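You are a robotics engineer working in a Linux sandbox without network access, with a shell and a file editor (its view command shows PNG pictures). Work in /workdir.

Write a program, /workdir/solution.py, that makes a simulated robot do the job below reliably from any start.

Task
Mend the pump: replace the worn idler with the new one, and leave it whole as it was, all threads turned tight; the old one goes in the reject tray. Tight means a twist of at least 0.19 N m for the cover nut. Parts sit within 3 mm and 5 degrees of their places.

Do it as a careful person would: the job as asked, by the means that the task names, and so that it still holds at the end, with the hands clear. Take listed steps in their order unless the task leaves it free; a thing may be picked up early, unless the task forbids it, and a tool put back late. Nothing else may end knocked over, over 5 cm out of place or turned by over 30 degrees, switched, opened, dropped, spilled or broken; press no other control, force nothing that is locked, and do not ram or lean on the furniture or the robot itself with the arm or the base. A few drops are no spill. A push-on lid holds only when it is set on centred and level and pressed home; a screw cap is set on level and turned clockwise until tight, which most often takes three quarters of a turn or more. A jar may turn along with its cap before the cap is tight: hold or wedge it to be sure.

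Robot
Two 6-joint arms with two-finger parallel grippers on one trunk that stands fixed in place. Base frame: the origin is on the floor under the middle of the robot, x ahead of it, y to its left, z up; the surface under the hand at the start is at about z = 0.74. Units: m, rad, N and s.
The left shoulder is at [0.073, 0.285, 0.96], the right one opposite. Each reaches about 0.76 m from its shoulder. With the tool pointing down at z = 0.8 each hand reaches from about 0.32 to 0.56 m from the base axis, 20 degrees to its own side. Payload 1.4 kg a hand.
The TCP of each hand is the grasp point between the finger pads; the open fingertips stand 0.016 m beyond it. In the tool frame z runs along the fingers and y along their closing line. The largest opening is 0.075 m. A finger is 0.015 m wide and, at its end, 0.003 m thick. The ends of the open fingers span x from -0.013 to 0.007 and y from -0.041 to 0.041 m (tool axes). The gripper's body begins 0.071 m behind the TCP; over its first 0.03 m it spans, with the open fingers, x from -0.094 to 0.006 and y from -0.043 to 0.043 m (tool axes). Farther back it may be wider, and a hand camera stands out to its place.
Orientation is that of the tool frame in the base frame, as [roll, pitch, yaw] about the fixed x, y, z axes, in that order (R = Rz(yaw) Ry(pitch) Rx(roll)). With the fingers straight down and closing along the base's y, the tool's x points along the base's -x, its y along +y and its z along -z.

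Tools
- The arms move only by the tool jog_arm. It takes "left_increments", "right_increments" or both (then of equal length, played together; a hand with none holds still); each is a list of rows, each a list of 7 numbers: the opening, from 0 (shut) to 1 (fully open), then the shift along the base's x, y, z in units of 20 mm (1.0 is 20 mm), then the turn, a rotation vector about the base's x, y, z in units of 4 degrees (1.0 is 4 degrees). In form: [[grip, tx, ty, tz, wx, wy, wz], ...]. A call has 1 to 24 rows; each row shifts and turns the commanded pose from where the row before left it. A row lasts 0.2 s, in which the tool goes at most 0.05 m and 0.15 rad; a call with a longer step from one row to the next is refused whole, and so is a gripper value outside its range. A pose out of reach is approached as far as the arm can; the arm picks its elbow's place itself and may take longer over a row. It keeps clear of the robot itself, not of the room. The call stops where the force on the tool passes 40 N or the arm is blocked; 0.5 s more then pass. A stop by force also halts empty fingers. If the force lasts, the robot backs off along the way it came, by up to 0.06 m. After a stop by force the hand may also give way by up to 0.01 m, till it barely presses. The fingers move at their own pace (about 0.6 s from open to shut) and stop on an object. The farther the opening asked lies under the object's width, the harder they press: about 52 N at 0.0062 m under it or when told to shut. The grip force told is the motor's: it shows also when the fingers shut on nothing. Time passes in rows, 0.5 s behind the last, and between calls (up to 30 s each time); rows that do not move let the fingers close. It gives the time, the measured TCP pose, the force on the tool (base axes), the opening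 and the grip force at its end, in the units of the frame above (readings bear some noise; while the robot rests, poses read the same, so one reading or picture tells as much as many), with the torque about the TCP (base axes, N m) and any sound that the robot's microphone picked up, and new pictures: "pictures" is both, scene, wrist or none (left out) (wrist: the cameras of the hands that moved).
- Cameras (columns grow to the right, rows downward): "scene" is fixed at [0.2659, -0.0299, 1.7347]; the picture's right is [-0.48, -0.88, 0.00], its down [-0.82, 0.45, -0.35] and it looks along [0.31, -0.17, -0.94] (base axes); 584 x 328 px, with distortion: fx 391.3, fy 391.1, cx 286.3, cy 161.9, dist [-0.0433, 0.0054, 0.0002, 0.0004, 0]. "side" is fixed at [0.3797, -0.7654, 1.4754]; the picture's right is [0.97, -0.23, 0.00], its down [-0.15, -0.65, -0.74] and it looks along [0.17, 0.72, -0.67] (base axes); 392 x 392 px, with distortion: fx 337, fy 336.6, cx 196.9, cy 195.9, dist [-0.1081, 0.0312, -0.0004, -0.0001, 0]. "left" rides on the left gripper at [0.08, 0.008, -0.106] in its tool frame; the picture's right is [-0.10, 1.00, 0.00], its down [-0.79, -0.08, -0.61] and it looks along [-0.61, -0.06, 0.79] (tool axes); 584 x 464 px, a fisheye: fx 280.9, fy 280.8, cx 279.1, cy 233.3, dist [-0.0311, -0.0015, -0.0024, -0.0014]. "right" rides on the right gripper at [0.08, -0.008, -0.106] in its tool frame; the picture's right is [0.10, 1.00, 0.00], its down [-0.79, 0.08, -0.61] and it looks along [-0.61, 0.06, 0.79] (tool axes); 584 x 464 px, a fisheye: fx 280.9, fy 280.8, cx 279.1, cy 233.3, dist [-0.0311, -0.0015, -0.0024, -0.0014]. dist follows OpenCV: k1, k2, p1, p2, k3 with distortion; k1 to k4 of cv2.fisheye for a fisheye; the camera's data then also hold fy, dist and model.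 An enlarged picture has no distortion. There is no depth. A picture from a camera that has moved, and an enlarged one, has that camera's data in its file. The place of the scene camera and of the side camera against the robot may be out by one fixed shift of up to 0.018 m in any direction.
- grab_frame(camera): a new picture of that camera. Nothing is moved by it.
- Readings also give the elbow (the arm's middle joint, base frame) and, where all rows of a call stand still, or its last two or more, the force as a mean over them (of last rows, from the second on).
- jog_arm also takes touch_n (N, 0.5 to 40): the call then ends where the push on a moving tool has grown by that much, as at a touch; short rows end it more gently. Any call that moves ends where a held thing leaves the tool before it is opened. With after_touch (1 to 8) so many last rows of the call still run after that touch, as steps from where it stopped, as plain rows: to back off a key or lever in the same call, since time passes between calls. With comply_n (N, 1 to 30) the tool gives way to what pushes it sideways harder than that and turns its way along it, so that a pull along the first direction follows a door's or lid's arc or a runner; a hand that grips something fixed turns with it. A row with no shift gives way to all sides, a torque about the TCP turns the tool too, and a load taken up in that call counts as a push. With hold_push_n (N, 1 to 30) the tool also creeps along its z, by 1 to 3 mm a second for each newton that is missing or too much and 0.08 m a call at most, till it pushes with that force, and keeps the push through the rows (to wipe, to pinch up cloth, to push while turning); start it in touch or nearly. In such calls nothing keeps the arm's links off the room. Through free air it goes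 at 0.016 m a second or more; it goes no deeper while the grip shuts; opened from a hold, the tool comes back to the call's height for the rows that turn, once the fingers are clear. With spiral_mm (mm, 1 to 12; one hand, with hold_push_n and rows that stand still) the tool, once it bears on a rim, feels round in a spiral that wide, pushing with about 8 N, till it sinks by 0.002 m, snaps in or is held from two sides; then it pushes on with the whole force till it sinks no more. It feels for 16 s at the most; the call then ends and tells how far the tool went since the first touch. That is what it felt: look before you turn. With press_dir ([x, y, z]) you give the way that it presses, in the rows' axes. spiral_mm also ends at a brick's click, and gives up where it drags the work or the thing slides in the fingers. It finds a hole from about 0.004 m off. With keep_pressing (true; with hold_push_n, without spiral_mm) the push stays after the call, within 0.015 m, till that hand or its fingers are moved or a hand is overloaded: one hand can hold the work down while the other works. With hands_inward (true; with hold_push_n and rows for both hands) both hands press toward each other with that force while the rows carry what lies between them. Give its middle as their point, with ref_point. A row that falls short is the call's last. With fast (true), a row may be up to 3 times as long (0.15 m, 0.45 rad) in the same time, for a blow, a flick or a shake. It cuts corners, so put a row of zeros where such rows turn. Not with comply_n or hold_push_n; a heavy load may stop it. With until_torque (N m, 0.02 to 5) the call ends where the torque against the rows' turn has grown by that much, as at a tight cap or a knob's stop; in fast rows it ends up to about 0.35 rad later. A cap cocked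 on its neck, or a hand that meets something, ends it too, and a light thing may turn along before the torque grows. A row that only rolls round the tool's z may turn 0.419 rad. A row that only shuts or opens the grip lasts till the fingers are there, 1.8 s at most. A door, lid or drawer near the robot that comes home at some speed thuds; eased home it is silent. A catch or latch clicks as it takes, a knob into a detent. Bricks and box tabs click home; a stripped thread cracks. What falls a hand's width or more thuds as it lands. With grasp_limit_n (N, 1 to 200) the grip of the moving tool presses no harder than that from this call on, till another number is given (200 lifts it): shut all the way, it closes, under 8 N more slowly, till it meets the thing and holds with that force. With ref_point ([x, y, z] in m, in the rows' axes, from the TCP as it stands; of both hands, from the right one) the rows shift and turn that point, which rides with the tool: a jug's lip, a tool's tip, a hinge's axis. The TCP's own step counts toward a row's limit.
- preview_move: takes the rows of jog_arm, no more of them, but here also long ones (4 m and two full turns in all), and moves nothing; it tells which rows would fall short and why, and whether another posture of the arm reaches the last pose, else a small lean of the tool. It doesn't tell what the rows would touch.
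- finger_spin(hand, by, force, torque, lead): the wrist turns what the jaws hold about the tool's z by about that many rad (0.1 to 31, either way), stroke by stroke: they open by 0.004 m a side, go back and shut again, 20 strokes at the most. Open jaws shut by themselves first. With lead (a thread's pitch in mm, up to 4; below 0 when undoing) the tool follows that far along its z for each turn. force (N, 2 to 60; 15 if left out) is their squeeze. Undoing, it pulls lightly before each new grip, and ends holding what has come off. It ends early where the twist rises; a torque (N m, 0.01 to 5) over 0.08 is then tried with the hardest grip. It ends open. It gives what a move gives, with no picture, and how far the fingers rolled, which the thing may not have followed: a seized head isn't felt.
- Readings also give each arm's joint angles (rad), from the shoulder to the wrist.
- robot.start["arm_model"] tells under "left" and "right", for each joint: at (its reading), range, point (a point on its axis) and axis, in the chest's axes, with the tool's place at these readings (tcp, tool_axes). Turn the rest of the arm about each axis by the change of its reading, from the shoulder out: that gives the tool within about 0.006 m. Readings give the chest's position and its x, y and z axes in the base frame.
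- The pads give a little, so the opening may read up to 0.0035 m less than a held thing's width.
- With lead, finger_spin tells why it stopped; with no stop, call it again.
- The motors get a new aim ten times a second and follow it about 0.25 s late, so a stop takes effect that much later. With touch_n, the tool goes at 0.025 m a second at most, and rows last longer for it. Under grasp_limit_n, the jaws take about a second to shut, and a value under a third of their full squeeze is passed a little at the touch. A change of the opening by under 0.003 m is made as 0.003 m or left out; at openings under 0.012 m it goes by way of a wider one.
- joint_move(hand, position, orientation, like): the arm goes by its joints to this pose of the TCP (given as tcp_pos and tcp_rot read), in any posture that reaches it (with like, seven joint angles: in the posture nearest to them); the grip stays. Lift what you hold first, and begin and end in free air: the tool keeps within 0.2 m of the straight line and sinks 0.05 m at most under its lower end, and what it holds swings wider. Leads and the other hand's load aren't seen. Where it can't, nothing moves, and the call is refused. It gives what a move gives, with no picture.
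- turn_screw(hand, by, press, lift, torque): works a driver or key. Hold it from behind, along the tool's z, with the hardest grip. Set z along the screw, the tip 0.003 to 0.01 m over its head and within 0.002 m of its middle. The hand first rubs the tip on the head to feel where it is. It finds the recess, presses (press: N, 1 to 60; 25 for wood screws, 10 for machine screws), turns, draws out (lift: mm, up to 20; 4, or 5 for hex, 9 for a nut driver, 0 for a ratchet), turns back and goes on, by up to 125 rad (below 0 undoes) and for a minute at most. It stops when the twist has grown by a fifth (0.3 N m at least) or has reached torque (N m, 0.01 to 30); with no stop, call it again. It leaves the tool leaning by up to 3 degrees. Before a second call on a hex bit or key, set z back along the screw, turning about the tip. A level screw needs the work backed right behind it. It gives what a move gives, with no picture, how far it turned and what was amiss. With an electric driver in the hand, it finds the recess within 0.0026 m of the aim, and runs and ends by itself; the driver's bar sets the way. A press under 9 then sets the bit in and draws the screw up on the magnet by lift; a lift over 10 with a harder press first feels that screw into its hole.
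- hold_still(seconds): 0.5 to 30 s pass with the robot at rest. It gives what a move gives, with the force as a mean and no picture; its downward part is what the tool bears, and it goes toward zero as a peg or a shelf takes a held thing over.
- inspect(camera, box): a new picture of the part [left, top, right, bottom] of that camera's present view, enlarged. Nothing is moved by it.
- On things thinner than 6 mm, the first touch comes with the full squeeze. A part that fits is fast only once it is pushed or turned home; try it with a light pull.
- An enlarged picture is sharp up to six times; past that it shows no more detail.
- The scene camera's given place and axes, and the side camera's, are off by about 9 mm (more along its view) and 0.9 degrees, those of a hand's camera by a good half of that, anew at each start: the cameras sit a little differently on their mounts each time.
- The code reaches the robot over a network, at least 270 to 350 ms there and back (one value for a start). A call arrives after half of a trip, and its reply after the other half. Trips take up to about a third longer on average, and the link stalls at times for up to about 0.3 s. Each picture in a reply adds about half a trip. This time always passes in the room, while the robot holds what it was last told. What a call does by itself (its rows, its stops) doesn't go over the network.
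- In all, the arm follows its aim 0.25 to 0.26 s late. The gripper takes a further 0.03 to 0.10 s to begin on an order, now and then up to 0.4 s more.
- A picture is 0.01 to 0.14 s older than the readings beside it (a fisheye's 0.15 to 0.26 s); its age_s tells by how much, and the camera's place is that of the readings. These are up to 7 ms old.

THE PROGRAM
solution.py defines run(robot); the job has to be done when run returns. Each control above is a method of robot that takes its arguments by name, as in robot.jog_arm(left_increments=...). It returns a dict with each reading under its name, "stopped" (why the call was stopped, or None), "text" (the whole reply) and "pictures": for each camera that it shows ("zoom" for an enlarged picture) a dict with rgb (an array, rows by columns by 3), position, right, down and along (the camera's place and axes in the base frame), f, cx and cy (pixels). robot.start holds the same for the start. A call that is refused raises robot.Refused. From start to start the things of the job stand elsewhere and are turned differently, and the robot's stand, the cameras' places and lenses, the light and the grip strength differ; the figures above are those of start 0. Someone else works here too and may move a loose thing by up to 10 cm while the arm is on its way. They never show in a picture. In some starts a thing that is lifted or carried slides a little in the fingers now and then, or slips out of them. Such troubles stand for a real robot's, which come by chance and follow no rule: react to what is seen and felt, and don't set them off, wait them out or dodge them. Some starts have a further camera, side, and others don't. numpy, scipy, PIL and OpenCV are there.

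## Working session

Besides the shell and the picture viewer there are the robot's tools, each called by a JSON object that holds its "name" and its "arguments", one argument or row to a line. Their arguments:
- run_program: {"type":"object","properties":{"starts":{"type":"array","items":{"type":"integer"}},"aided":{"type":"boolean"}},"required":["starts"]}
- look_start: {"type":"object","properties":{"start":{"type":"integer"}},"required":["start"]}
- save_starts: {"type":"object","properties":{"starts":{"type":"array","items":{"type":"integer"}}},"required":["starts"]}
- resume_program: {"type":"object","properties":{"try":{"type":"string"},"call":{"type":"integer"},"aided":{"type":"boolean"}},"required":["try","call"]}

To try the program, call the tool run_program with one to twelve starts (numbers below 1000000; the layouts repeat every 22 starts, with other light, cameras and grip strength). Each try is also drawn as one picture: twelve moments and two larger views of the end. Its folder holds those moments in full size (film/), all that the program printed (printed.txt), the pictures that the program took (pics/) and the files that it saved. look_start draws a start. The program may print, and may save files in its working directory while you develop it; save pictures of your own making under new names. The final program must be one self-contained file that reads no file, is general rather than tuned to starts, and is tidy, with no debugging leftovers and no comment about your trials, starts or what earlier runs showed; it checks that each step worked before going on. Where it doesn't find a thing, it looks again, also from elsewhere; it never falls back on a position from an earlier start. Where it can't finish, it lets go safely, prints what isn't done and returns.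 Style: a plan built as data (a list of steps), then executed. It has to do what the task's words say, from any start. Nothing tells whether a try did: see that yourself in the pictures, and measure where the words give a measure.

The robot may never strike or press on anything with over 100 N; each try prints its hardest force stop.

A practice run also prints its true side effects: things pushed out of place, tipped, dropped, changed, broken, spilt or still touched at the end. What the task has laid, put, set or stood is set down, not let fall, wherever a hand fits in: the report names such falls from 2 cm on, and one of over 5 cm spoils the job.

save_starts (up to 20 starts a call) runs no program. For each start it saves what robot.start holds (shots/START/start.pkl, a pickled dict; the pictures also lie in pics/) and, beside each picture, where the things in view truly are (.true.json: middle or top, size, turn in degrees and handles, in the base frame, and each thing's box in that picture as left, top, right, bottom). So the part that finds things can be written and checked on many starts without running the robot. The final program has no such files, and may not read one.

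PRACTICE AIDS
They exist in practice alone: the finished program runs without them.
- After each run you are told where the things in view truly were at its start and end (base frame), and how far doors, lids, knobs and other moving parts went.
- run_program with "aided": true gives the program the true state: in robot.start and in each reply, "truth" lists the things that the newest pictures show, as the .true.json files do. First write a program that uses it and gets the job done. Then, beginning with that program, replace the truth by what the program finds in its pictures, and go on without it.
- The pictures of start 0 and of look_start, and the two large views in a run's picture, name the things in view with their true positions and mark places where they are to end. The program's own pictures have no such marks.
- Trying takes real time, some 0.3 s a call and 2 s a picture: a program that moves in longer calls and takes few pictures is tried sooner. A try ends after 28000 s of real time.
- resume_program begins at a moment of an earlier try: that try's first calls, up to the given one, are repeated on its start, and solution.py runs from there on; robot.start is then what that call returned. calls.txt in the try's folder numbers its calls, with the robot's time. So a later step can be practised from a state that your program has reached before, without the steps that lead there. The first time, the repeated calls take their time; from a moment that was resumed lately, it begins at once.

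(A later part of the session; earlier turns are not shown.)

View /workdir/dev/m1.png

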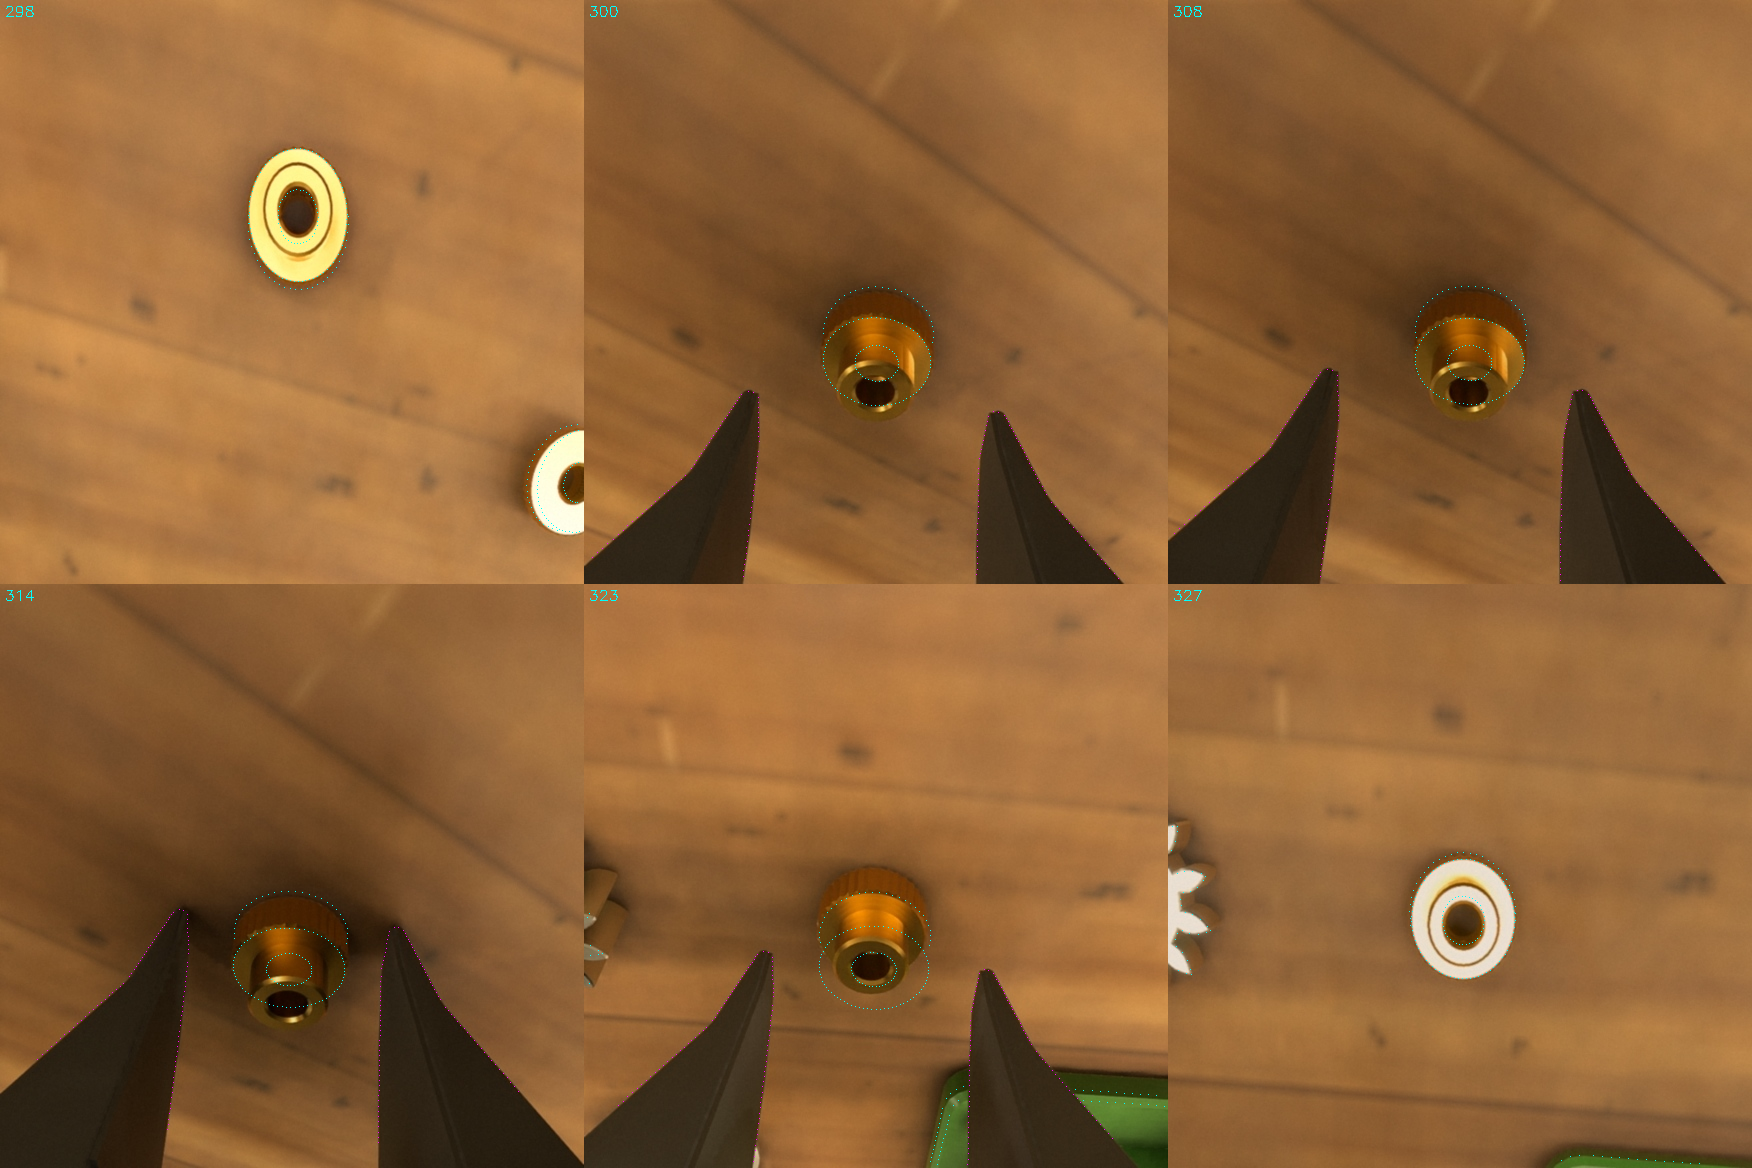

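```bash
cd /workdir; wc -l src/* dev/*.py; cat src/a_geometry.py src/b_shapes.py
```

```text
    72 src/a_geometry.py
   168 src/b_shapes.py
   266 src/c_vision.py
   237 src/d_arm.py
   633 src/e_job.py
    31 dev/ba.py
    58 dev/ba2.py
    10 dev/bmap.py
     6 dev/build.py
  1376 dev/core.py
    62 dev/e1.py
    28 dev/e2.py
    31 dev/e3.py
    15 dev/e4.py
    12 dev/ed.py
   107 dev/fit0.py
    78 dev/harness.py
    10 dev/lay.py
    20 dev/lib0.py
    11 dev/mosaic.py
    25 dev/show.py
    26 dev/t1.py
    18 dev/t10.py
    19 dev/t11.py
    28 dev/t12.py
    24 dev/t2.py
    18 dev/t3.py
    29 dev/t4.py
    13 dev/t5.py
    14 dev/t6.py
    15 dev/t7.py
    34 dev/t8.py
    14 dev/t9.py
    40 dev/x0.py
  3548 total
"""Mends the pump: takes it apart, swaps the worn idler for the new one and builds it up again.

The right arm does the work. All poses are kept in the pump's frame: its origin lies on the bench under the pump's
middle, x runs from the driving gear to the idler and z up. The hand's camera finds each thing by its edges.
"""
import cv2
import numpy as np
from scipy.spatial.transform import Rotation

MM = 1e-3
DEG = np.pi / 180
TURN = 2 * np.pi
HERE = np.eye(4)
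inv = np.linalg.inv
norm = np.linalg.norm


class Trouble(Exception):
    """A step did not work out."""


# ---------------------------------------------------------------- geometry

def rot(vector):
    return cv2.Rodrigues(np.array(vector, float))[0]


def rvec(matrix):
    return Rotation.from_matrix(matrix[:3, :3]).as_rotvec()


def pose(rotation=np.eye(3), place=(0, 0, 0)):
    out = np.eye(4)
    out[:3, :3], out[:3, 3] = rotation, place
    return out


def at(x=0.0, y=0.0, z=0.0, yaw=0.0):
    """An upright pose, given in millimetres and radians."""
    return pose(rot([0, 0, yaw]), np.array([x, y, z]) * MM)


def apply(frame, points):
    return points @ frame[:3, :3].T + frame[:3, 3]


def gap(here, there):
    """The shift and the turn that lead from one pose to another, in their common axes."""
    return np.concatenate([there[:3, 3] - here[:3, 3], rvec(there[:3, :3] @ here[:3, :3].T)])


def moved(frame, step):
    return pose(rot(step[3:]) @ frame[:3, :3], frame[:3, 3] + step[:3])


def raised(frame, height):
    return pose(frame[:3, :3], frame[:3, 3] + [0, 0, height])


def yaw_of(frame):
    return np.arctan2(frame[1, 0] - frame[0, 1] * np.sign(frame[2, 2]),
                      frame[0, 0] + frame[1, 1] * np.sign(frame[2, 2]))


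def tilt_of(frame):
    return np.arccos(np.clip(frame[2, 2], -1, 1))


def wrap(angle, period=TURN):
    return (angle + period / 2) % period - period / 2


# ---------------------------------------------------------------- shapes (millimetres)

def line(corners, z=None, step=2.0, closed=False):
    """Points and directions along a polyline, at the height z if its corners are plane."""
    corners = np.array(corners, float)
    if z is not None:
        corners = np.c_[corners, np.full(len(corners), z)]
    out = []
    for a, b in zip(corners if closed else corners[:-1], np.roll(corners, -1, 0)):
        n = max(1, round(norm(b - a) / step))
        share = (np.arange(n)[:, None] + 1) / (n + 1)
        out.append(np.c_[a + share * (b - a), np.tile((b - a) / norm(b - a), (n, 1))])
    return np.vstack(out)


def ring(x, radius, z, step=1.5):
    n = round(TURN * radius / step)
    c, s = np.cos(np.arange(n) * TURN / n), np.sin(np.arange(n) * TURN / n)
    return np.c_[x + radius * c, radius * s, np.full(n, z), -s, c, np.zeros(n)]


def oval(half_x, half_y, radius, z, step=2.5):
    """The outline of a rectangle with round corners."""
    a, b = half_x - radius, half_y - radius
    arcs = ring(0, radius, z, step)
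    arcs[:, :2] += np.where(arcs[:, :2] < 0, -1, 1) * [a, b]
    sides = [line([(-a, s * half_y), (a, s * half_y)], z, step) for s in (1, -1) if a > 1]
    sides += [line([(s * half_x, -b), (s * half_x, b)], z, step) for s in (1, -1) if b > 1]
    return np.vstack([arcs] + sides)


def hexagon(x, y, radius, z):
    angles = (30 + 60 * np.arange(6)) * DEG
    return line(np.c_[x + radius * np.cos(angles), y + radius * np.sin(angles)], z, closed=True)


def teeth(z):
    flank = np.array([(13.9, 1.72), (15.5, 2.04), (17.3, 2.05), (19.2, 1.15), (20.8, 0.2)])
    tooth = np.vstack([flank * [1, -1], flank[::-1]])
    return line(np.vstack([tooth @ rot([0, 0, k * TOOTH])[:2, :2].T for k in range(12)]), z, closed=True)


def between(edges, low, high):
    """The part of some edges that lies between two values of x."""
    return edges[(edges[:, 0] > low) & (edges[:, 0] < high)]


def post(x, radius, low, high):
    return x, 0, radius, radius, radius, low, high


class Shape:
    """A rigid thing as its visible edges, the blocks that it fills, and the round posts that show an outline.

    A block is (x, y, half length, half width, corner radius, bottom, top). The shape looks the same after a turn
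    by `period`, which is zero for a round one; `marks` are the edges that show a turn where few of them do."""

    def __init__(self, edges, blocks, posts=(), period=TURN, marks=()):
        edges = np.vstack([*edges, *marks])
        self.points, self.directions = edges[:, :3] * MM, edges[:, 3:]
        self.blocks = np.array([*blocks, *posts], float) * MM
        self.posts = np.array(posts, float).reshape(-1, 7) * MM
        self.period = period
        self.marks = Shape(marks, [*blocks, *posts], period=period) if marks else None
        b = self.blocks
        self.low = np.r_[(b[:, :2] - b[:, 2:4]).min(0), b[:, 5].min()]
        self.high = np.r_[(b[:, :2] + b[:, 2:4]).max(0), b[:, 6].max()]

    def outline(self, eye):
        """Edge points and their directions as seen from a point in the shape's frame."""
        points, directions = [self.points], [self.directions]
        for x, y, radius, _, _, low, high in self.posts:
            heights = np.arange(low + MM, high - 0.5 * MM, 1.5 * MM)
            away = eye[:2] - [x, y]
            if norm(away) > max(2 * radius, 0.25 * abs(eye[2] - high)):
                for side in (1, -1):
                    a = np.arctan2(away[1], away[0]) + side * np.arccos(radius / norm(away))
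                    points.append(np.c_[np.tile([x + radius * np.cos(a), y + radius * np.sin(a)],
                                                (len(heights), 1)), heights])
                    directions.append(np.tile([0.0, 0.0, 1.0], (len(heights), 1)))
        return np.vstack(points), np.vstack(directions)

    def holds(self, points, margin):
        """Which points lie inside the shape, widened by a margin."""
        inside = np.zeros(len(points), bool)
        near = np.flatnonzero(((points > self.low - margin) & (points < self.high + margin)).all(1))
        p = points[near]
        for x, y, half_x, half_y, radius, low, high in self.blocks if len(near) else ():
            dx = np.maximum(abs(p[:, 0] - x) - half_x + radius, 0)
            dy = np.maximum(abs(p[:, 1] - y) - half_y + radius, 0)
            inside[near] |= (np.hypot(dx, dy) < radius + margin) & (p[:, 2] > low) & (p[:, 2] < high)
        return inside

    def hull(self):
        """Points round the shape's bottom and top."""
        rims = [oval(*block[2:5] / MM, z / MM, 6)[:, :3] * MM + [*block[:2], 0]
                for block in self.blocks for z in block[5:]]
        return np.vstack(rims)


class Hand(Shape):
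    """The gripper at a given opening, in the tool frame."""

    OUTLINE = np.array([(5, 17.5, -35), (4.85, 7.63, -10.9), (5, 2.8, 16), (5, 0.07, 16), (-7.44, 0, 16),
                        (-33.6, 0.82, -15)])

    def __init__(self, opening):
        self.half = opening / 2 / MM
        edges = [line((self.OUTLINE + [0, self.half, 0]) * [1, side, 1], step=1.2) for side in (1, -1)]
        super().__init__(edges, [(-44, 0, 50, 90, 1, -100, 16)])

    @staticmethod
    def finger(z):
        """A finger's back edge and its thickness at a height."""
        return -7.5 + 0.85 * (z - 16), np.interp(z, [-71, -35, -10.9, 16], [34, 17.5, 7.6, 2.8])

    def holds(self, points, margin):
        """Which points the hand hides."""
        x, y, z = points.T / MM
        y, (back, thickness), blur = abs(y) - self.half, self.finger(z), 0.8
        finger = ((z < 16 + blur) & (z > -71) & (x < 5 + blur) & (x > back - blur)
                  & (y > -blur) & (y < thickness + blur))
        return finger | ((z < -60) & (z > -100) & (x < 8) & (x > -95) & (y < 50))

    def hull(self):
        """Points on the fingers, under the gripper's body and round the camera."""
        points = []
        for z in np.arange(16, -71, -4.5):
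            back, thickness = self.finger(z)
            points += [(x, side * (self.half + y), z) for x in np.linspace(back, 5, int(2.5 - back / 6))
                       for y in (0, thickness) for side in (1, -1)]
        points += [(x, y, -67) for x in range(-96, 10, 7) for y in range(-45, 46, 9)]
        points += [(80 + x, y - 8, z) for x in range(-24, 25, 8) for y in range(-24, 25, 8) for z in (-90, -130)]
        return np.array(points, float) * MM


TOOTH = TURN / 12
STUD_X, AXLE_X = 58, 18
FLOOR_Z, DECK_Z, COVER_TOP_Z, STUD_TOP_Z, PULLEY_Z, SHAFT_TOP_Z = 24, 42, 56, 63, 82, 99.4

BASE = Shape(
    [oval(85.1, 50.1, 10.5, 9.7), oval(83.1, 48.1, 8.5, 12), oval(71.5, 28.6, 28.6, 42.1),
     line([(-62.1, -46.65), (-15.9, -46.65), (-15.9, -35.35), (-62.1, -35.35)], 12, closed=True),
     between(ring(AXLE_X, 21.76, 42.1), 1, 50), between(ring(-AXLE_X, 21.76, 42.1), -50, -1),
     ring(STUD_X, 3, STUD_TOP_Z, 1), ring(-STUD_X, 3, STUD_TOP_Z, 1),
     ring(-AXLE_X, 7, 81.1), ring(-AXLE_X, 3.8, SHAFT_TOP_Z, 1)]
    + [hexagon(a * 72, b * 38, 5.55, 16.6) for a in (1, -1) for b in (1, -1)],
    [(0, 0, 85, 50, 10, 0, 9.7), (0, 0, 72, 29, 29, 0, 41.8), (0, 0, 6.5, 51, 1, 20, 35), (0, 0, 10, 37, 1, 16, 38)],
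    [post(-AXLE_X, 7, DECK_Z, 81), post(-AXLE_X, 5, 81, 98.5), post(STUD_X, 3.85, 50, 62), post(-STUD_X, 3.85, 50, 62)])
DRIVE = Shape([teeth(17.9), line([(6.5, -1.6, 59), (6.5, -1.6, 72)], step=0.5),
               line([(6.5, 1.6, 59), (6.5, 1.6, 72)], step=0.5)], [post(0, 14, 0, 17.5)])
COVER = Shape(
    [oval(72.1, 29.1, 29.1, 13)] + [ring(x, 5.27, 14.1) for x in (STUD_X, -STUD_X)]
    + [ring(x, radius, 21.1) for x in (AXLE_X, -AXLE_X) for radius in (11.39, 7.8)],
    [(0, 0, 72, 29, 29, 0, 12.8)], [post(x, 12, 14, 20.5) for x in (AXLE_X, -AXLE_X)], period=TURN / 2)
NUT = Shape([ring(0, 12.2, 21, 1), ring(0, 4.97, 21, 0.8), ring(0, 13, 10, 1.5)],
            [post(0, 12.8, 10, 20.5), post(0, 7.5, 0, 10)], period=0)
PULLEY = Shape(
    [ring(0, 25.6, 15.1), ring(0, 26, 13.7), ring(0, 26, 3.1), ring(0, 10.87, 16),
     between(ring(0, 5.64, 16, 1), -6, 4.6)],
    [post(0, 25.5, 13.5, 15), post(0, 25.5, 0, 3), post(0, 18, 0, 15.5)],
    marks=[line([(5.2, -2.6), (7.45, -2.6), (7.45, 2.6), (5.2, 2.6)], 16, 0.4)])
IDLER = Shape([teeth(17.9), ring(0, 6, 40.2, 1)], [post(0, 20.5, 0, 17.5)], [post(0, 6.95, 18, 39)], period=TOOTH)
TRAY = Shape([oval(65, 50, 12, 28), oval(62, 47, 9, 28)],
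             [(0, 0, 65, 50, 12, 0, 4)] + [(s * 63.5, 0, 2, 48, 1, 0, 27) for s in (1, -1)]
             + [(0, s * 48.5, 63, 2, 1, 0, 27) for s in (1, -1)], period=TURN / 2)
```

```bash
cd /workdir; cat src/c_vision.py
```

```text
# ---------------------------------------------------------------- seeing

RAY_STEPS = np.r_[0.7, 1.3, 2, 3, np.arange(4.5, 100, 2), np.arange(100, 330, 4)] * MM


def grid(span, cell, height=0.0):
    """A square of points round the origin: rows run along y, columns along x."""
    x, y = np.meshgrid(*[np.arange(-span, span + 1) * cell] * 2)
    return np.stack([x, y, np.full_like(x, height)], -1)


class View:
    """A picture with its lens. `camera` is the camera's pose as the robot gives it."""

    def __init__(self, picture):
        self.rgb = np.asarray(picture["rgb"])
        self.focal = np.array([picture["f"], picture.get("fy", picture["f"])])
        self.centre = np.array([picture["cx"], picture["cy"]])
        self.fisheye = picture["dist"] if picture.get("model") == "fisheye" else None
        axes = np.c_[picture["right"], picture["down"], picture["along"]]
        self.camera = pose(Rotation.from_matrix(axes).as_matrix(), picture["position"])
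        self.size = np.array(self.rgb.shape[1::-1])
        self.blurred = {}

    def pixels(self, points):
        """Where points, given in the camera's frame, show."""
        if self.fisheye is None:
            return points[..., :2] / np.maximum(points[..., 2:], 1e-3) * self.focal + self.centre
        r = np.maximum(norm(points[..., :2], axis=-1, keepdims=True), 1e-9)
        t = np.minimum(np.arctan2(r, points[..., 2:]), 1.5)
        bent = t * (1 + sum(k * t ** (2 * i + 2) for i, k in enumerate(self.fisheye)))
        return points[..., :2] / r * bent * self.focal + self.centre

    def smooth(self, sigma):
        if sigma not in self.blurred:
            self.blurred[sigma] = cv2.GaussianBlur(16 * np.sqrt(self.rgb.astype(np.float32) + 10), (0, 0), sigma)
        return self.blurred[sigma]

    def sample(self, pixels, sigma):
        pixels = pixels.astype(np.float32)
        return cv2.remap(self.smooth(sigma), pixels[..., 0], pixels[..., 1], cv2.INTER_CUBIC,
                         borderMode=cv2.BORDER_REPLICATE)

    def colour(self, points):
        """The mean colour at some points."""
        columns, rows = np.clip(self.pixels(points), 0, self.size - 1).astype(int).T
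        return self.rgb[rows, columns].mean(0)

    def from_above(self, frame, span, cell, height=0.0):
        """The picture of a level grid over the origin of `frame`."""
        pixels = self.pixels(apply(frame, grid(span, cell, height)))
        return self.sample(pixels, max(0.5, round(0.4 * cell * self.focal[0] / norm(frame[:3, 3]), 1)))

    def project(self, frame, points, directions):
        """Pixels and unit normals of edge points."""
        pixels = self.pixels(apply(frame, points))
        along = self.pixels(apply(frame, points + 0.1 * MM * directions)) - pixels
        along /= np.maximum(norm(along, axis=1, keepdims=True), 1e-9)
        return pixels, np.c_[along[:, 1], -along[:, 0]]

    def nearest_edges(self, pixels, normals, reach, sigma):
        """For each pixel, the distance along its normal to the likeliest edge, and that edge's contrast."""
        steps = np.arange(-2.5 * reach - 2, 2.5 * reach + 2.01, 0.5)
        profile = self.sample(pixels[:, None] + normals[:, None] * steps[:, None], sigma)
        slope, steps = norm(profile[:, 2:] - profile[:, :-2], axis=2), steps[2:-2]
        before, here, after = slope[:, :-2], slope[:, 1:-1], slope[:, 2:]
        merit = ((here > before) & (here >= after)) * np.sqrt(here) * np.exp(-0.5 * (steps / reach) ** 2)
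        best = np.arange(len(pixels)), merit.argmax(1)
        bend = np.minimum(before[best] - 2 * here[best] + after[best], -1e-6)
        offsets = steps[best[1]] + np.clip(0.25 * (before[best] - after[best]) / bend, -0.5, 0.5)
        return offsets, np.where(merit[best] > 0, here[best], 0)


class Match:
    """The pose of a thing in the camera's frame, with the share and the number of its edge points that were seen."""

    def __init__(self, frame, support=0.0, count=0):
        self.frame, self.support, self.count = frame, support, count


def placed(bodies, frame):
    """Bodies are pairs of a shape and its pose; this gives them in another frame."""
    return [(shape, frame @ place) for shape, place in bodies]


def edges_of(bodies, eye):
    """The edge points of bodies and their directions."""
    outlines = [(shape.outline(apply(inv(place), eye)), place) for shape, place in bodies]
    return (np.vstack([apply(place, points) for (points, _), place in outlines]),
            np.vstack([directions @ place[:3, :3].T for (_, directions), place in outlines]))


def unhidden(points, eye, bodies):
    """Which points can be seen from `eye` past some bodies."""
    distance = norm(eye - points, axis=1)[:, None]
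    share = np.minimum(RAY_STEPS, distance - 50 * MM) / distance
    rays = (points[:, None] + share[..., None] * (eye - points)[:, None]).reshape(-1, 3)
    hidden = np.zeros(len(rays), bool)
    for shape, place in bodies:
        hidden |= shape.holds(apply(inv(place), rays), -0.25 * MM)
    return ~hidden.reshape(len(points), len(RAY_STEPS)).any(1)


def in_sight(view, bodies, others, spare=0):
    """The edges of `bodies` that neither they nor `others` hide. All are in the camera's frame."""
    eye = np.zeros(3)
    points, directions = edges_of(bodies, eye)
    pixels = view.pixels(points)
    shown = ((pixels > 3 - spare) & (pixels < view.size - 4 + spare)).all(1)
    shown[shown] = unhidden(points[shown], eye, [body for body in bodies if type(body[0]) is Shape] + others)
    return points[shown], directions[shown]


def edge_field(image):
    """Per pixel, the direction of the edge there as a doubled angle, with a length that nears one on clear edges."""
    gx, gy = (cv2.Sobel(image, -1, *order) / 8 for order in ((1, 0), (0, 1)))
    xx, yy, xy = (gx * gx).sum(2), (gy * gy).sum(2), (gx * gy).sum(2)
    return np.stack([xx - yy, 2 * xy], -1) / (np.sqrt(xx + yy)[..., None] + 2.5) ** 2


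def stencil(cells, normals, size):
    """The edge field that points with these normals would leave in a picture of that size."""
    out = np.zeros((size[1], size[0], 2), np.float32)
    doubled = np.c_[normals[:, 0] ** 2 - normals[:, 1] ** 2, 2 * normals[:, 0] * normals[:, 1]]
    np.add.at(out, (cells[:, 1], cells[:, 0]), doubled)
    return out


def search(view, bodies, frame, reach, cell, yaws, keep=1, allowed=None):
    """The likeliest poses of a group of bodies that stands level within `reach` of the origin of `frame`.

    `frame` is in the camera's frame. The poses are given in `frame`, at places that `allowed` does not rule out."""
    zenith = np.array([0, 0, 2.0])
    points, directions = edges_of(bodies, zenith)
    shown = unhidden(points, zenith, bodies)
    points, normals = points[shown], np.cross(directions[shown], [0, 0, 1])
    size, span = int(norm(points[:, :2], axis=1).max() / cell) + 2, int(reach / cell)
    levels = np.round(points[:, 2] / (3 * cell))
    fields = {level: edge_field(view.from_above(frame, size + span, cell, points[levels == level, 2].mean()))
              for level in set(levels)}
    scores = []
    for yaw in yaws:
        turn = rot([0, 0, yaw]).T
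        cells, turned = np.round((points @ turn)[:, :2] / cell).astype(int) + size, normals @ turn
        scores.append(sum(cv2.matchTemplate(field, stencil(cells[levels == level], turned[levels == level],
                                                           [2 * size + 1] * 2), cv2.TM_CCORR)
                          for level, field in fields.items()) / len(points))
    best, which, found = np.max(scores, 0), np.argmax(scores, 0), []
    if allowed:
        best[~allowed(grid(span, cell))] = -1
    while len(found) < keep and best.max() > -1:
        row, column = np.unravel_index(best.argmax(), best.shape)
        found.append(at((column - span) * cell / MM, (row - span) * cell / MM, 0, yaws[which[row, column]]))
        cv2.circle(best, (int(column), int(row)), size, -1, -1)
    return found


def sweep(view, bodies, others, frames, reach):
    """Slides each of the poses `frames` over the picture by up to `reach` pixels; returns the one that fits best."""
    cell = 2
    span = int(reach / cell) + 1
    field = np.pad(edge_field(view.smooth(2.0))[::cell, ::cell], [(2 * span + 2,) * 2] * 2 + [(0, 0)])
    results = [(-np.inf, frames[0])]
    for frame in frames:
        points, directions = in_sight(view, placed(bodies, frame), others, reach)
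        if len(points) >= 20:
            pixels, normals = view.project(HERE, points, directions)
            size = np.array(field.shape[1::-1]) - 2 * span
            score = cv2.matchTemplate(field, stencil(np.round(pixels / cell).astype(int) + span + 2, normals, size),
                                      cv2.TM_CCORR)
            shift = (np.array(np.unravel_index(score.argmax(), score.shape))[::-1] - span) * cell
            middle = points.mean(0)
            aim = middle + np.r_[shift / view.focal, 0] * middle[2]
            swing = pose(rot(np.cross(middle / norm(middle), aim / norm(aim))))
            results.append((score.max() / len(points), swing @ frame))
    return max(results, key=lambda result: result[0])[1]


def spin(view, shape, others, frame, yaws):
    """The one of these turns about its own z that lays a shape's edges best on those of the picture."""
    def contrast(yaw):
        points, directions = in_sight(view, [(shape, frame @ at(yaw=yaw))], others)
        if not len(points):
            return 0
        pixels, normals = view.project(HERE, points, directions)
        sides = view.sample(pixels[:, None] + normals[:, None] * np.array([[-1.5], [1.5]]), 1.0)
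        return np.sqrt(norm(sides[:, 1] - sides[:, 0], axis=1)).mean()

    return frame @ at(yaw=max(yaws, key=contrast))


def refine(view, bodies, others, frame, slack, prior=None, reaches=(5, 3, 2, 1.5, 1.2)):
    """Pulls a group of bodies onto the edges of the picture.

    `frame` is the group's pose in the camera's frame, and `slack` tells how far it may lie from `prior`: three
    shifts and three turns, in the group's own axes."""
    prior = frame if prior is None else prior
    stiffness = np.diag(0.5 / np.asarray(slack, float) ** 2)
    for stage, reach in enumerate(reaches):
        if stage % 2 == 0:
            points, directions = in_sight(view, placed(bodies, frame), others)
            points, directions = apply(inv(frame), points), directions @ frame[:3, :3]
        if len(points) < 20:
            return Match(frame)
        for _ in range(2):
            pixels, normals = view.project(frame, points, directions)
            offsets, contrast = view.nearest_edges(pixels, normals, reach, 1.6 if reach > 2 else 1.0)
            jacobian = np.stack([((view.pixels(apply(frame @ moved(HERE, 1e-5 * e), points)) - pixels)
                                  * normals).sum(1) / 1e-5 for e in np.eye(6)], 1)
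            drift, step = gap(inv(frame) @ prior, HERE), np.zeros(6)
            for _ in range(4):
                weight = contrast / (contrast + 8) / (1 + ((offsets - jacobian @ step) / (0.4 * reach)) ** 2)
                step = np.linalg.solve(jacobian.T @ (jacobian * weight[:, None]) + stiffness,
                                       jacobian.T @ (weight * offsets) - stiffness @ drift)
            frame = frame @ moved(HERE, step)
    found = (abs(offsets - jacobian @ step) < 1) & (contrast > 3)
    return Match(frame, found.mean(), found.sum())


def follow(view, bodies, others, guess, slack, reach):
    """Finds a group of bodies near a guessed pose, or up to `reach` pixels from it."""
    starts = guess, sweep(view, bodies, others, [guess], reach)
    return max((refine(view, bodies, others, start, slack, guess) for start in starts), key=lambda match: match.count)


def grown(mask, cells):
    return cv2.dilate(mask.astype(np.uint8), cv2.getStructuringElement(cv2.MORPH_ELLIPSE, (2 * cells + 1,) * 2)) > 0


class Bench:
    """A map of where the bench was last seen bare, and where something unknown stood on it."""

    CELL, SPAN = 5 * MM, 80

    def __init__(self):
        self.cells = grid(self.SPAN, self.CELL)
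        self.bare = np.zeros(self.cells.shape[:2], bool)
        self.strange = self.bare.copy()

    def update(self, view, camera, known):
        points = apply(inv(camera), self.cells.reshape(-1, 3))
        pixels = view.pixels(points)
        shown = ((pixels > 2) & (pixels < view.size - 3)).all(1) & (norm(pixels - view.centre, axis=1) < 270)
        shown &= norm(points, axis=1) < 2 * camera[2, 3]
        shown[shown] = unhidden(points[shown], np.zeros(3), known)
        shown = ~grown(~shown.reshape(self.bare.shape), 1)
        colour = view.from_above(inv(camera), self.SPAN, self.CELL)
        light = colour.sum(2)
        hue = colour / light[..., None]
        odd = ((norm(hue - np.median(hue[shown], 0), axis=2) > 0.022)
               | (abs(np.log(light / np.median(light[shown]))) > 0.3))
        self.bare[shown], self.strange[shown] = ~odd[shown], odd[shown]

    def lookup(self, layer, points):
        index = np.clip(np.round(points[..., :2] / self.CELL).astype(int) + self.SPAN, 0, 2 * self.SPAN)
        return layer[index[..., 1], index[..., 0]]

    def clearance(self, bodies):
        """For each cell, the distance to the nearest one that is not bare or that one of these bodies stands on."""
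        free = self.bare.copy()
        for shape, place in bodies:
            free &= ~shape.holds(apply(inv(place), self.cells.reshape(-1, 3) + [0, 0, place[2, 3] + MM]),
                                 self.CELL).reshape(free.shape)
        return cv2.distanceTransform(free.astype(np.uint8), cv2.DIST_L2, 5) * self.CELL
```

```bash
cd /workdir; cat src/d_arm.py
```

```text
# ---------------------------------------------------------------- the working arm

BENCH_Z = 0.74
JOINTS = [0, 1, 3, 4, 5, 6]
FULL_OPENING = 0.075
WIND_UP = np.array([0.011, 0, 0, 0, -0.025, 0.025])
ROW_SHIFT, ROW_TURN = 0.02, 4 * DEG
STILL = np.zeros(6)
MOUNT = pose(Rotation.from_euler("xyz", [-37.77, 0, 84.45], degrees=True).as_matrix(), [0.0788, -0.0082, -0.1052])


def read_pose(reply, side):
    return pose(Rotation.from_euler("xyz", reply[side + "_tcp_rot"]).as_matrix(), reply[side + "_tcp_pos"])


def pointing_down(lean):
    """The tool with its fingers down and its camera toward x, the wrist leaning toward the camera's side."""
    return pose(rot([np.pi, 0, 0]) @ rot([0, -lean, 0]))


def rows_for(step, opening, pace, turn=0.14):
    """Rows of jog_arm that make a step at up to `pace` metres and `turn` radians a row."""
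    n = max(1, int(np.ceil(max(norm(step[:3]) / pace, norm(step[3:]) / turn))))
    grip = float(np.clip(opening / FULL_OPENING, 0, 1))
    return [[grip, *map(float, step[:3] / n / ROW_SHIFT), *map(float, step[3:] / n / ROW_TURN)]] * n


class Chain:
    """The right arm's kinematics in the base frame."""

    def __init__(self, start):
        model = start["arm_model"]["right"]
        chest = pose(np.array(start["chest axes"]).T, start["chest position"])
        self.zero, self.limits = np.array(model["at"])[JOINTS], np.array(model["range"])[JOINTS]
        self.points = apply(chest, np.array(model["point"])[JOINTS])
        axes = np.array(model["axis"])[JOINTS] @ chest[:3, :3].T
        self.axes = axes / norm(axes, axis=1, keepdims=True)
        self.tool = chest @ pose(Rotation.from_matrix(np.array(model["tool_axes"]).T).as_matrix(), model["tcp"])

    def forward(self, angles):
        """The tool's pose and its Jacobian."""
        frame, points, axes = HERE, [], []
        for point, axis, angle in zip(self.points, self.axes, angles - self.zero):
            points.append(apply(frame, point))
            axes.append(frame[:3, :3] @ axis)
            turn = rot(axis * angle)
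            frame = frame @ pose(turn, point - turn @ point)
        frame = frame @ self.tool
        return frame, np.vstack([np.cross(axes, frame[:3, 3] - np.array(points)).T, np.array(axes).T])

    def heading(self, point):
        """The direction from the shoulder to a point."""
        return np.arctan2(point[1] - self.points[0, 1], point[0] - self.points[0, 0])

    def roll(self, tool):
        """About how far the wrist is rolled at a pose."""
        return wrap(np.pi + self.heading(tool[:3, 3]) - yaw_of(tool))

    def inverse(self, target):
        """The joint angles that put the tool at a pose, or None."""
        angles = np.array([self.heading(target[:3, 3]), 0.7, 1.3, 1.1, 1.57, self.roll(target)])
        for _ in range(14):
            frame, jacobian = self.forward(angles)
            error = gap(frame, target)
            if norm(error) < 2e-5:
                return angles
            step = np.linalg.solve(jacobian.T @ jacobian + 1e-6 * np.eye(6), jacobian.T @ error)
            angles = angles + step * min(1, 0.6 / norm(step))
        return None


class Arm:
    """The right arm, moved in the pump's frame.

    Its joints are not quite where they are read and its camera is not quite where it is said to be. Each sighting
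    of the pump improves an estimate of these errors, and what is left over corrects the moves that follow."""

    SPREAD = np.r_[np.array([0.5, 0.7, 0.7, 3, 3, 3]) * DEG, 0.05, 0.05, 0.02, 0.3]

    def __init__(self, robot):
        self.robot, self.chain = robot, Chain(robot.start)
        self.lens = View(robot.start["pictures"]["right"])
        self.mount = MOUNT
        self.opening = FULL_OPENING
        self.errors, self.first_guess = np.zeros(10), raised(HERE, BENCH_Z)
        self.sightings, self.leftover = [], HERE
        self.note(robot.start)

    def note(self, reply):
        self.reply, self.read = reply, read_pose(reply, "right")
        self.angles = np.array(reply["right_joint angles"])[JOINTS]
        self.width = reply["right_gripper_width"]

    def pump(self, errors=None):
        """The pump's pose in the base frame."""
        errors = self.errors if errors is None else errors
        return moved(self.first_guess, np.r_[errors[6:9], 0, 0, errors[9]])

    def model(self, read, angles, errors):
        bent = self.chain.forward(angles + errors[:6])[0] @ inv(self.chain.forward(angles)[0])
        return inv(self.pump(errors)) @ bent @ read

    @property
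    def tool(self):
        """The tool's true pose in the pump's frame."""
        return self.leftover @ self.model(self.read, self.angles, self.errors)

    @property
    def camera(self):
        return self.tool @ self.mount

    def sighted(self, tool):
        """Takes in the tool's pose as a picture of the pump shows it."""
        self.sightings = [s for s in self.sightings if abs(s[1] - self.angles).max() > 0.15][-9:]
        self.sightings.append((self.read, self.angles, tool))
        noise = np.repeat([1 * MM, 0.25 * DEG], 3)

        def misfit(errors):
            return np.concatenate([gap(self.model(read, angles, errors), seen) / noise
                                   for read, angles, seen in self.sightings] + [errors / self.SPREAD])

        now = misfit(self.errors)
        jacobian = np.stack([(misfit(self.errors + 1e-5 * e) - now) / 1e-5 for e in np.eye(10)], 1)
        self.errors = self.errors - np.linalg.lstsq(jacobian, now, rcond=None)[0]
        self.leftover = tool @ inv(self.model(self.read, self.angles, self.errors))

    def in_base(self, tool):
        return self.pump() @ inv(self.leftover) @ tool

    def room(self, tool):
        """How far, in radians, the joints stay from their ends at a pose, and the hand from the robot's trunk."""
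        target = self.in_base(tool)
        angles = self.chain.inverse(target)
        if angles is None:
            return -1.0
        angles, (low, high) = angles - self.errors[:6], self.chain.limits.T
        trunk = min(target[0, 3] - 0.27, (target @ self.mount)[0, 3] - 0.185)
        return min((angles - low).min(), (high - angles).min(), angles[2] - 0.45, 3 * trunk)

    def within_reach(self, tool):
        """A pose, drawn toward the shoulder as far as the arm needs to take it."""
        inward = apply(inv(self.in_base(HERE)), self.chain.points[0]) - tool[:3, 3]
        step = np.r_[inward[:2] / norm(inward[:2]), 0, 0, 0, 0] * 5 * MM
        for _ in range(12 if norm(inward[:2]) > 0.4 else 0):
            if self.room(tool) < 0.01:
                tool = moved(tool, step)
        return tool

    def joints_for(self, tool):
        """The joint readings at which the tool truly has a pose."""
        angles = self.chain.inverse(self.in_base(tool))
        if angles is None:
            raise Trouble("a pose is out of reach")
        return angles - self.errors[:6]

    def vantage(self, heading):
        """A pose from which the camera overlooks the bench in a direction from the shoulder."""
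        place = np.r_[self.chain.points[0, :2] + 0.35 * np.array([np.cos(heading), np.sin(heading)]), BENCH_Z + 0.2]
        return inv(self.in_base(HERE)) @ pose(rot([0, 0, heading + np.pi]), place) @ pointing_down(-3 * DEG)

    def rows(self, path, pace, turn=0.14):
        """The rows that lead through a list of joint angles."""
        poses = [self.chain.forward(angles)[0] for angles in path]
        return [row for a, b in zip(poses, poses[1:]) for row in rows_for(gap(a, b), self.opening, pace, turn)]

    def play(self, rows, **options):
        """Runs rows; tells why they were stopped, if they were."""
        for first in range(0, len(rows), 24):
            self.note(self.robot.jog_arm(right_increments=rows[first:first + 24], **options))
            if self.reply["stopped"]:
                break
        return self.reply["stopped"]

    def go(self, *tools, pace=0.025, **options):
        return self.play(self.rows([self.angles, *map(self.joints_for, tools)], pace), **options)

    def trace(self, tools, turn, **options):
        """Moves as from the first of these poses to the last, however far the tool stands off the first."""
        return self.play(self.rows([self.joints_for(tool) for tool in tools], 0.01, turn), **options)

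    def arc(self, start, end):
        """Poses that lead from one to another by way of the joints, at an even change of height."""
        first, last = self.joints_for(start), self.joints_for(end)
        path, frame = [], inv(self.in_base(HERE))
        for share in np.linspace(0, 1, int(abs(last - first).max() / 0.2) + 2)[1:]:
            tool = frame @ self.chain.forward(first + share * (last - first) + self.errors[:6])[0]
            path.append(raised(tool, start[2, 3] + share * (end[2, 3] - start[2, 3]) - tool[2, 3]))
        return path

    def settle(self, tool, **options):
        """Comes down on a pose, always from the same side, so that the joints' lag and play are always the same."""
        above = self.joints_for(raised(tool, 8 * MM))
        rows = (self.rows([self.angles, above + WIND_UP], 0.015) + self.rows([above + WIND_UP, above], 0.004)
                + self.rows([above, self.joints_for(tool)], 0.003))
        return self.play(rows + rows_for(STILL, self.opening, 1), **options)

    def grip(self, opening, **options):
        self.opening = opening
        self.play(rows_for(STILL, opening, 1), **options)

    def look(self, points, needed=None):
        """An enlarged picture of some points, given in the camera's frame; it leaves out none of those `needed`."""
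        points = points if needed is None else np.vstack([points, needed])
        pixels = self.lens.pixels(points)
        low, high = pixels.min(0), pixels.max(0)
        least = 55 * MM * self.lens.focal[0] / norm(points.mean(0))
        half = min(max((high - low).max() / 2 + 8, least), 170)
        middle = (low + high) / 2
        if needed is not None:
            pixels = self.lens.pixels(needed)
            middle = np.clip(middle, pixels.max(0) - half + 8, pixels.min(0) + half - 8)
        middle = np.clip(middle, half, self.lens.size - half)
        box = [int(v) for v in (*(middle - half), *(middle + half))]
        return self.taken(self.robot.inspect(camera="right", box=box)["pictures"]["zoom"])

    def look_round(self):
        return self.taken(self.robot.grab_frame(camera="right")["pictures"]["right"])

    def taken(self, picture):
        view = View(picture)
        self.read = view.camera @ inv(MOUNT)
        return view

    def calibrate(self):
        """Finds the camera's place on the hand from the outline of the open fingers; tells whether it did."""
        hand = Hand(self.width)
        body, frame = [(hand, HERE)], inv(MOUNT)
        view = self.look(apply(frame, hand.points))
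        sight = frame[:3, 3] / norm(frame[:3, 3])
        frames = [pose(frame[:3, :3], frame[:3, 3] + sight * d * MM) for d in range(-18, 19, 3)]
        start = pose(frame[:3, :3], sweep(view, body, [], frames, 50)[:3, 3])
        match = refine(view, body, [], start, [0.01] * 3 + [0.1 * DEG] * 3, reaches=(6, 4, 3, 2, 1.5, 1.2))
        if match.support > 0.75:
            self.mount = inv(match.frame)
        return match.support > 0.75
```

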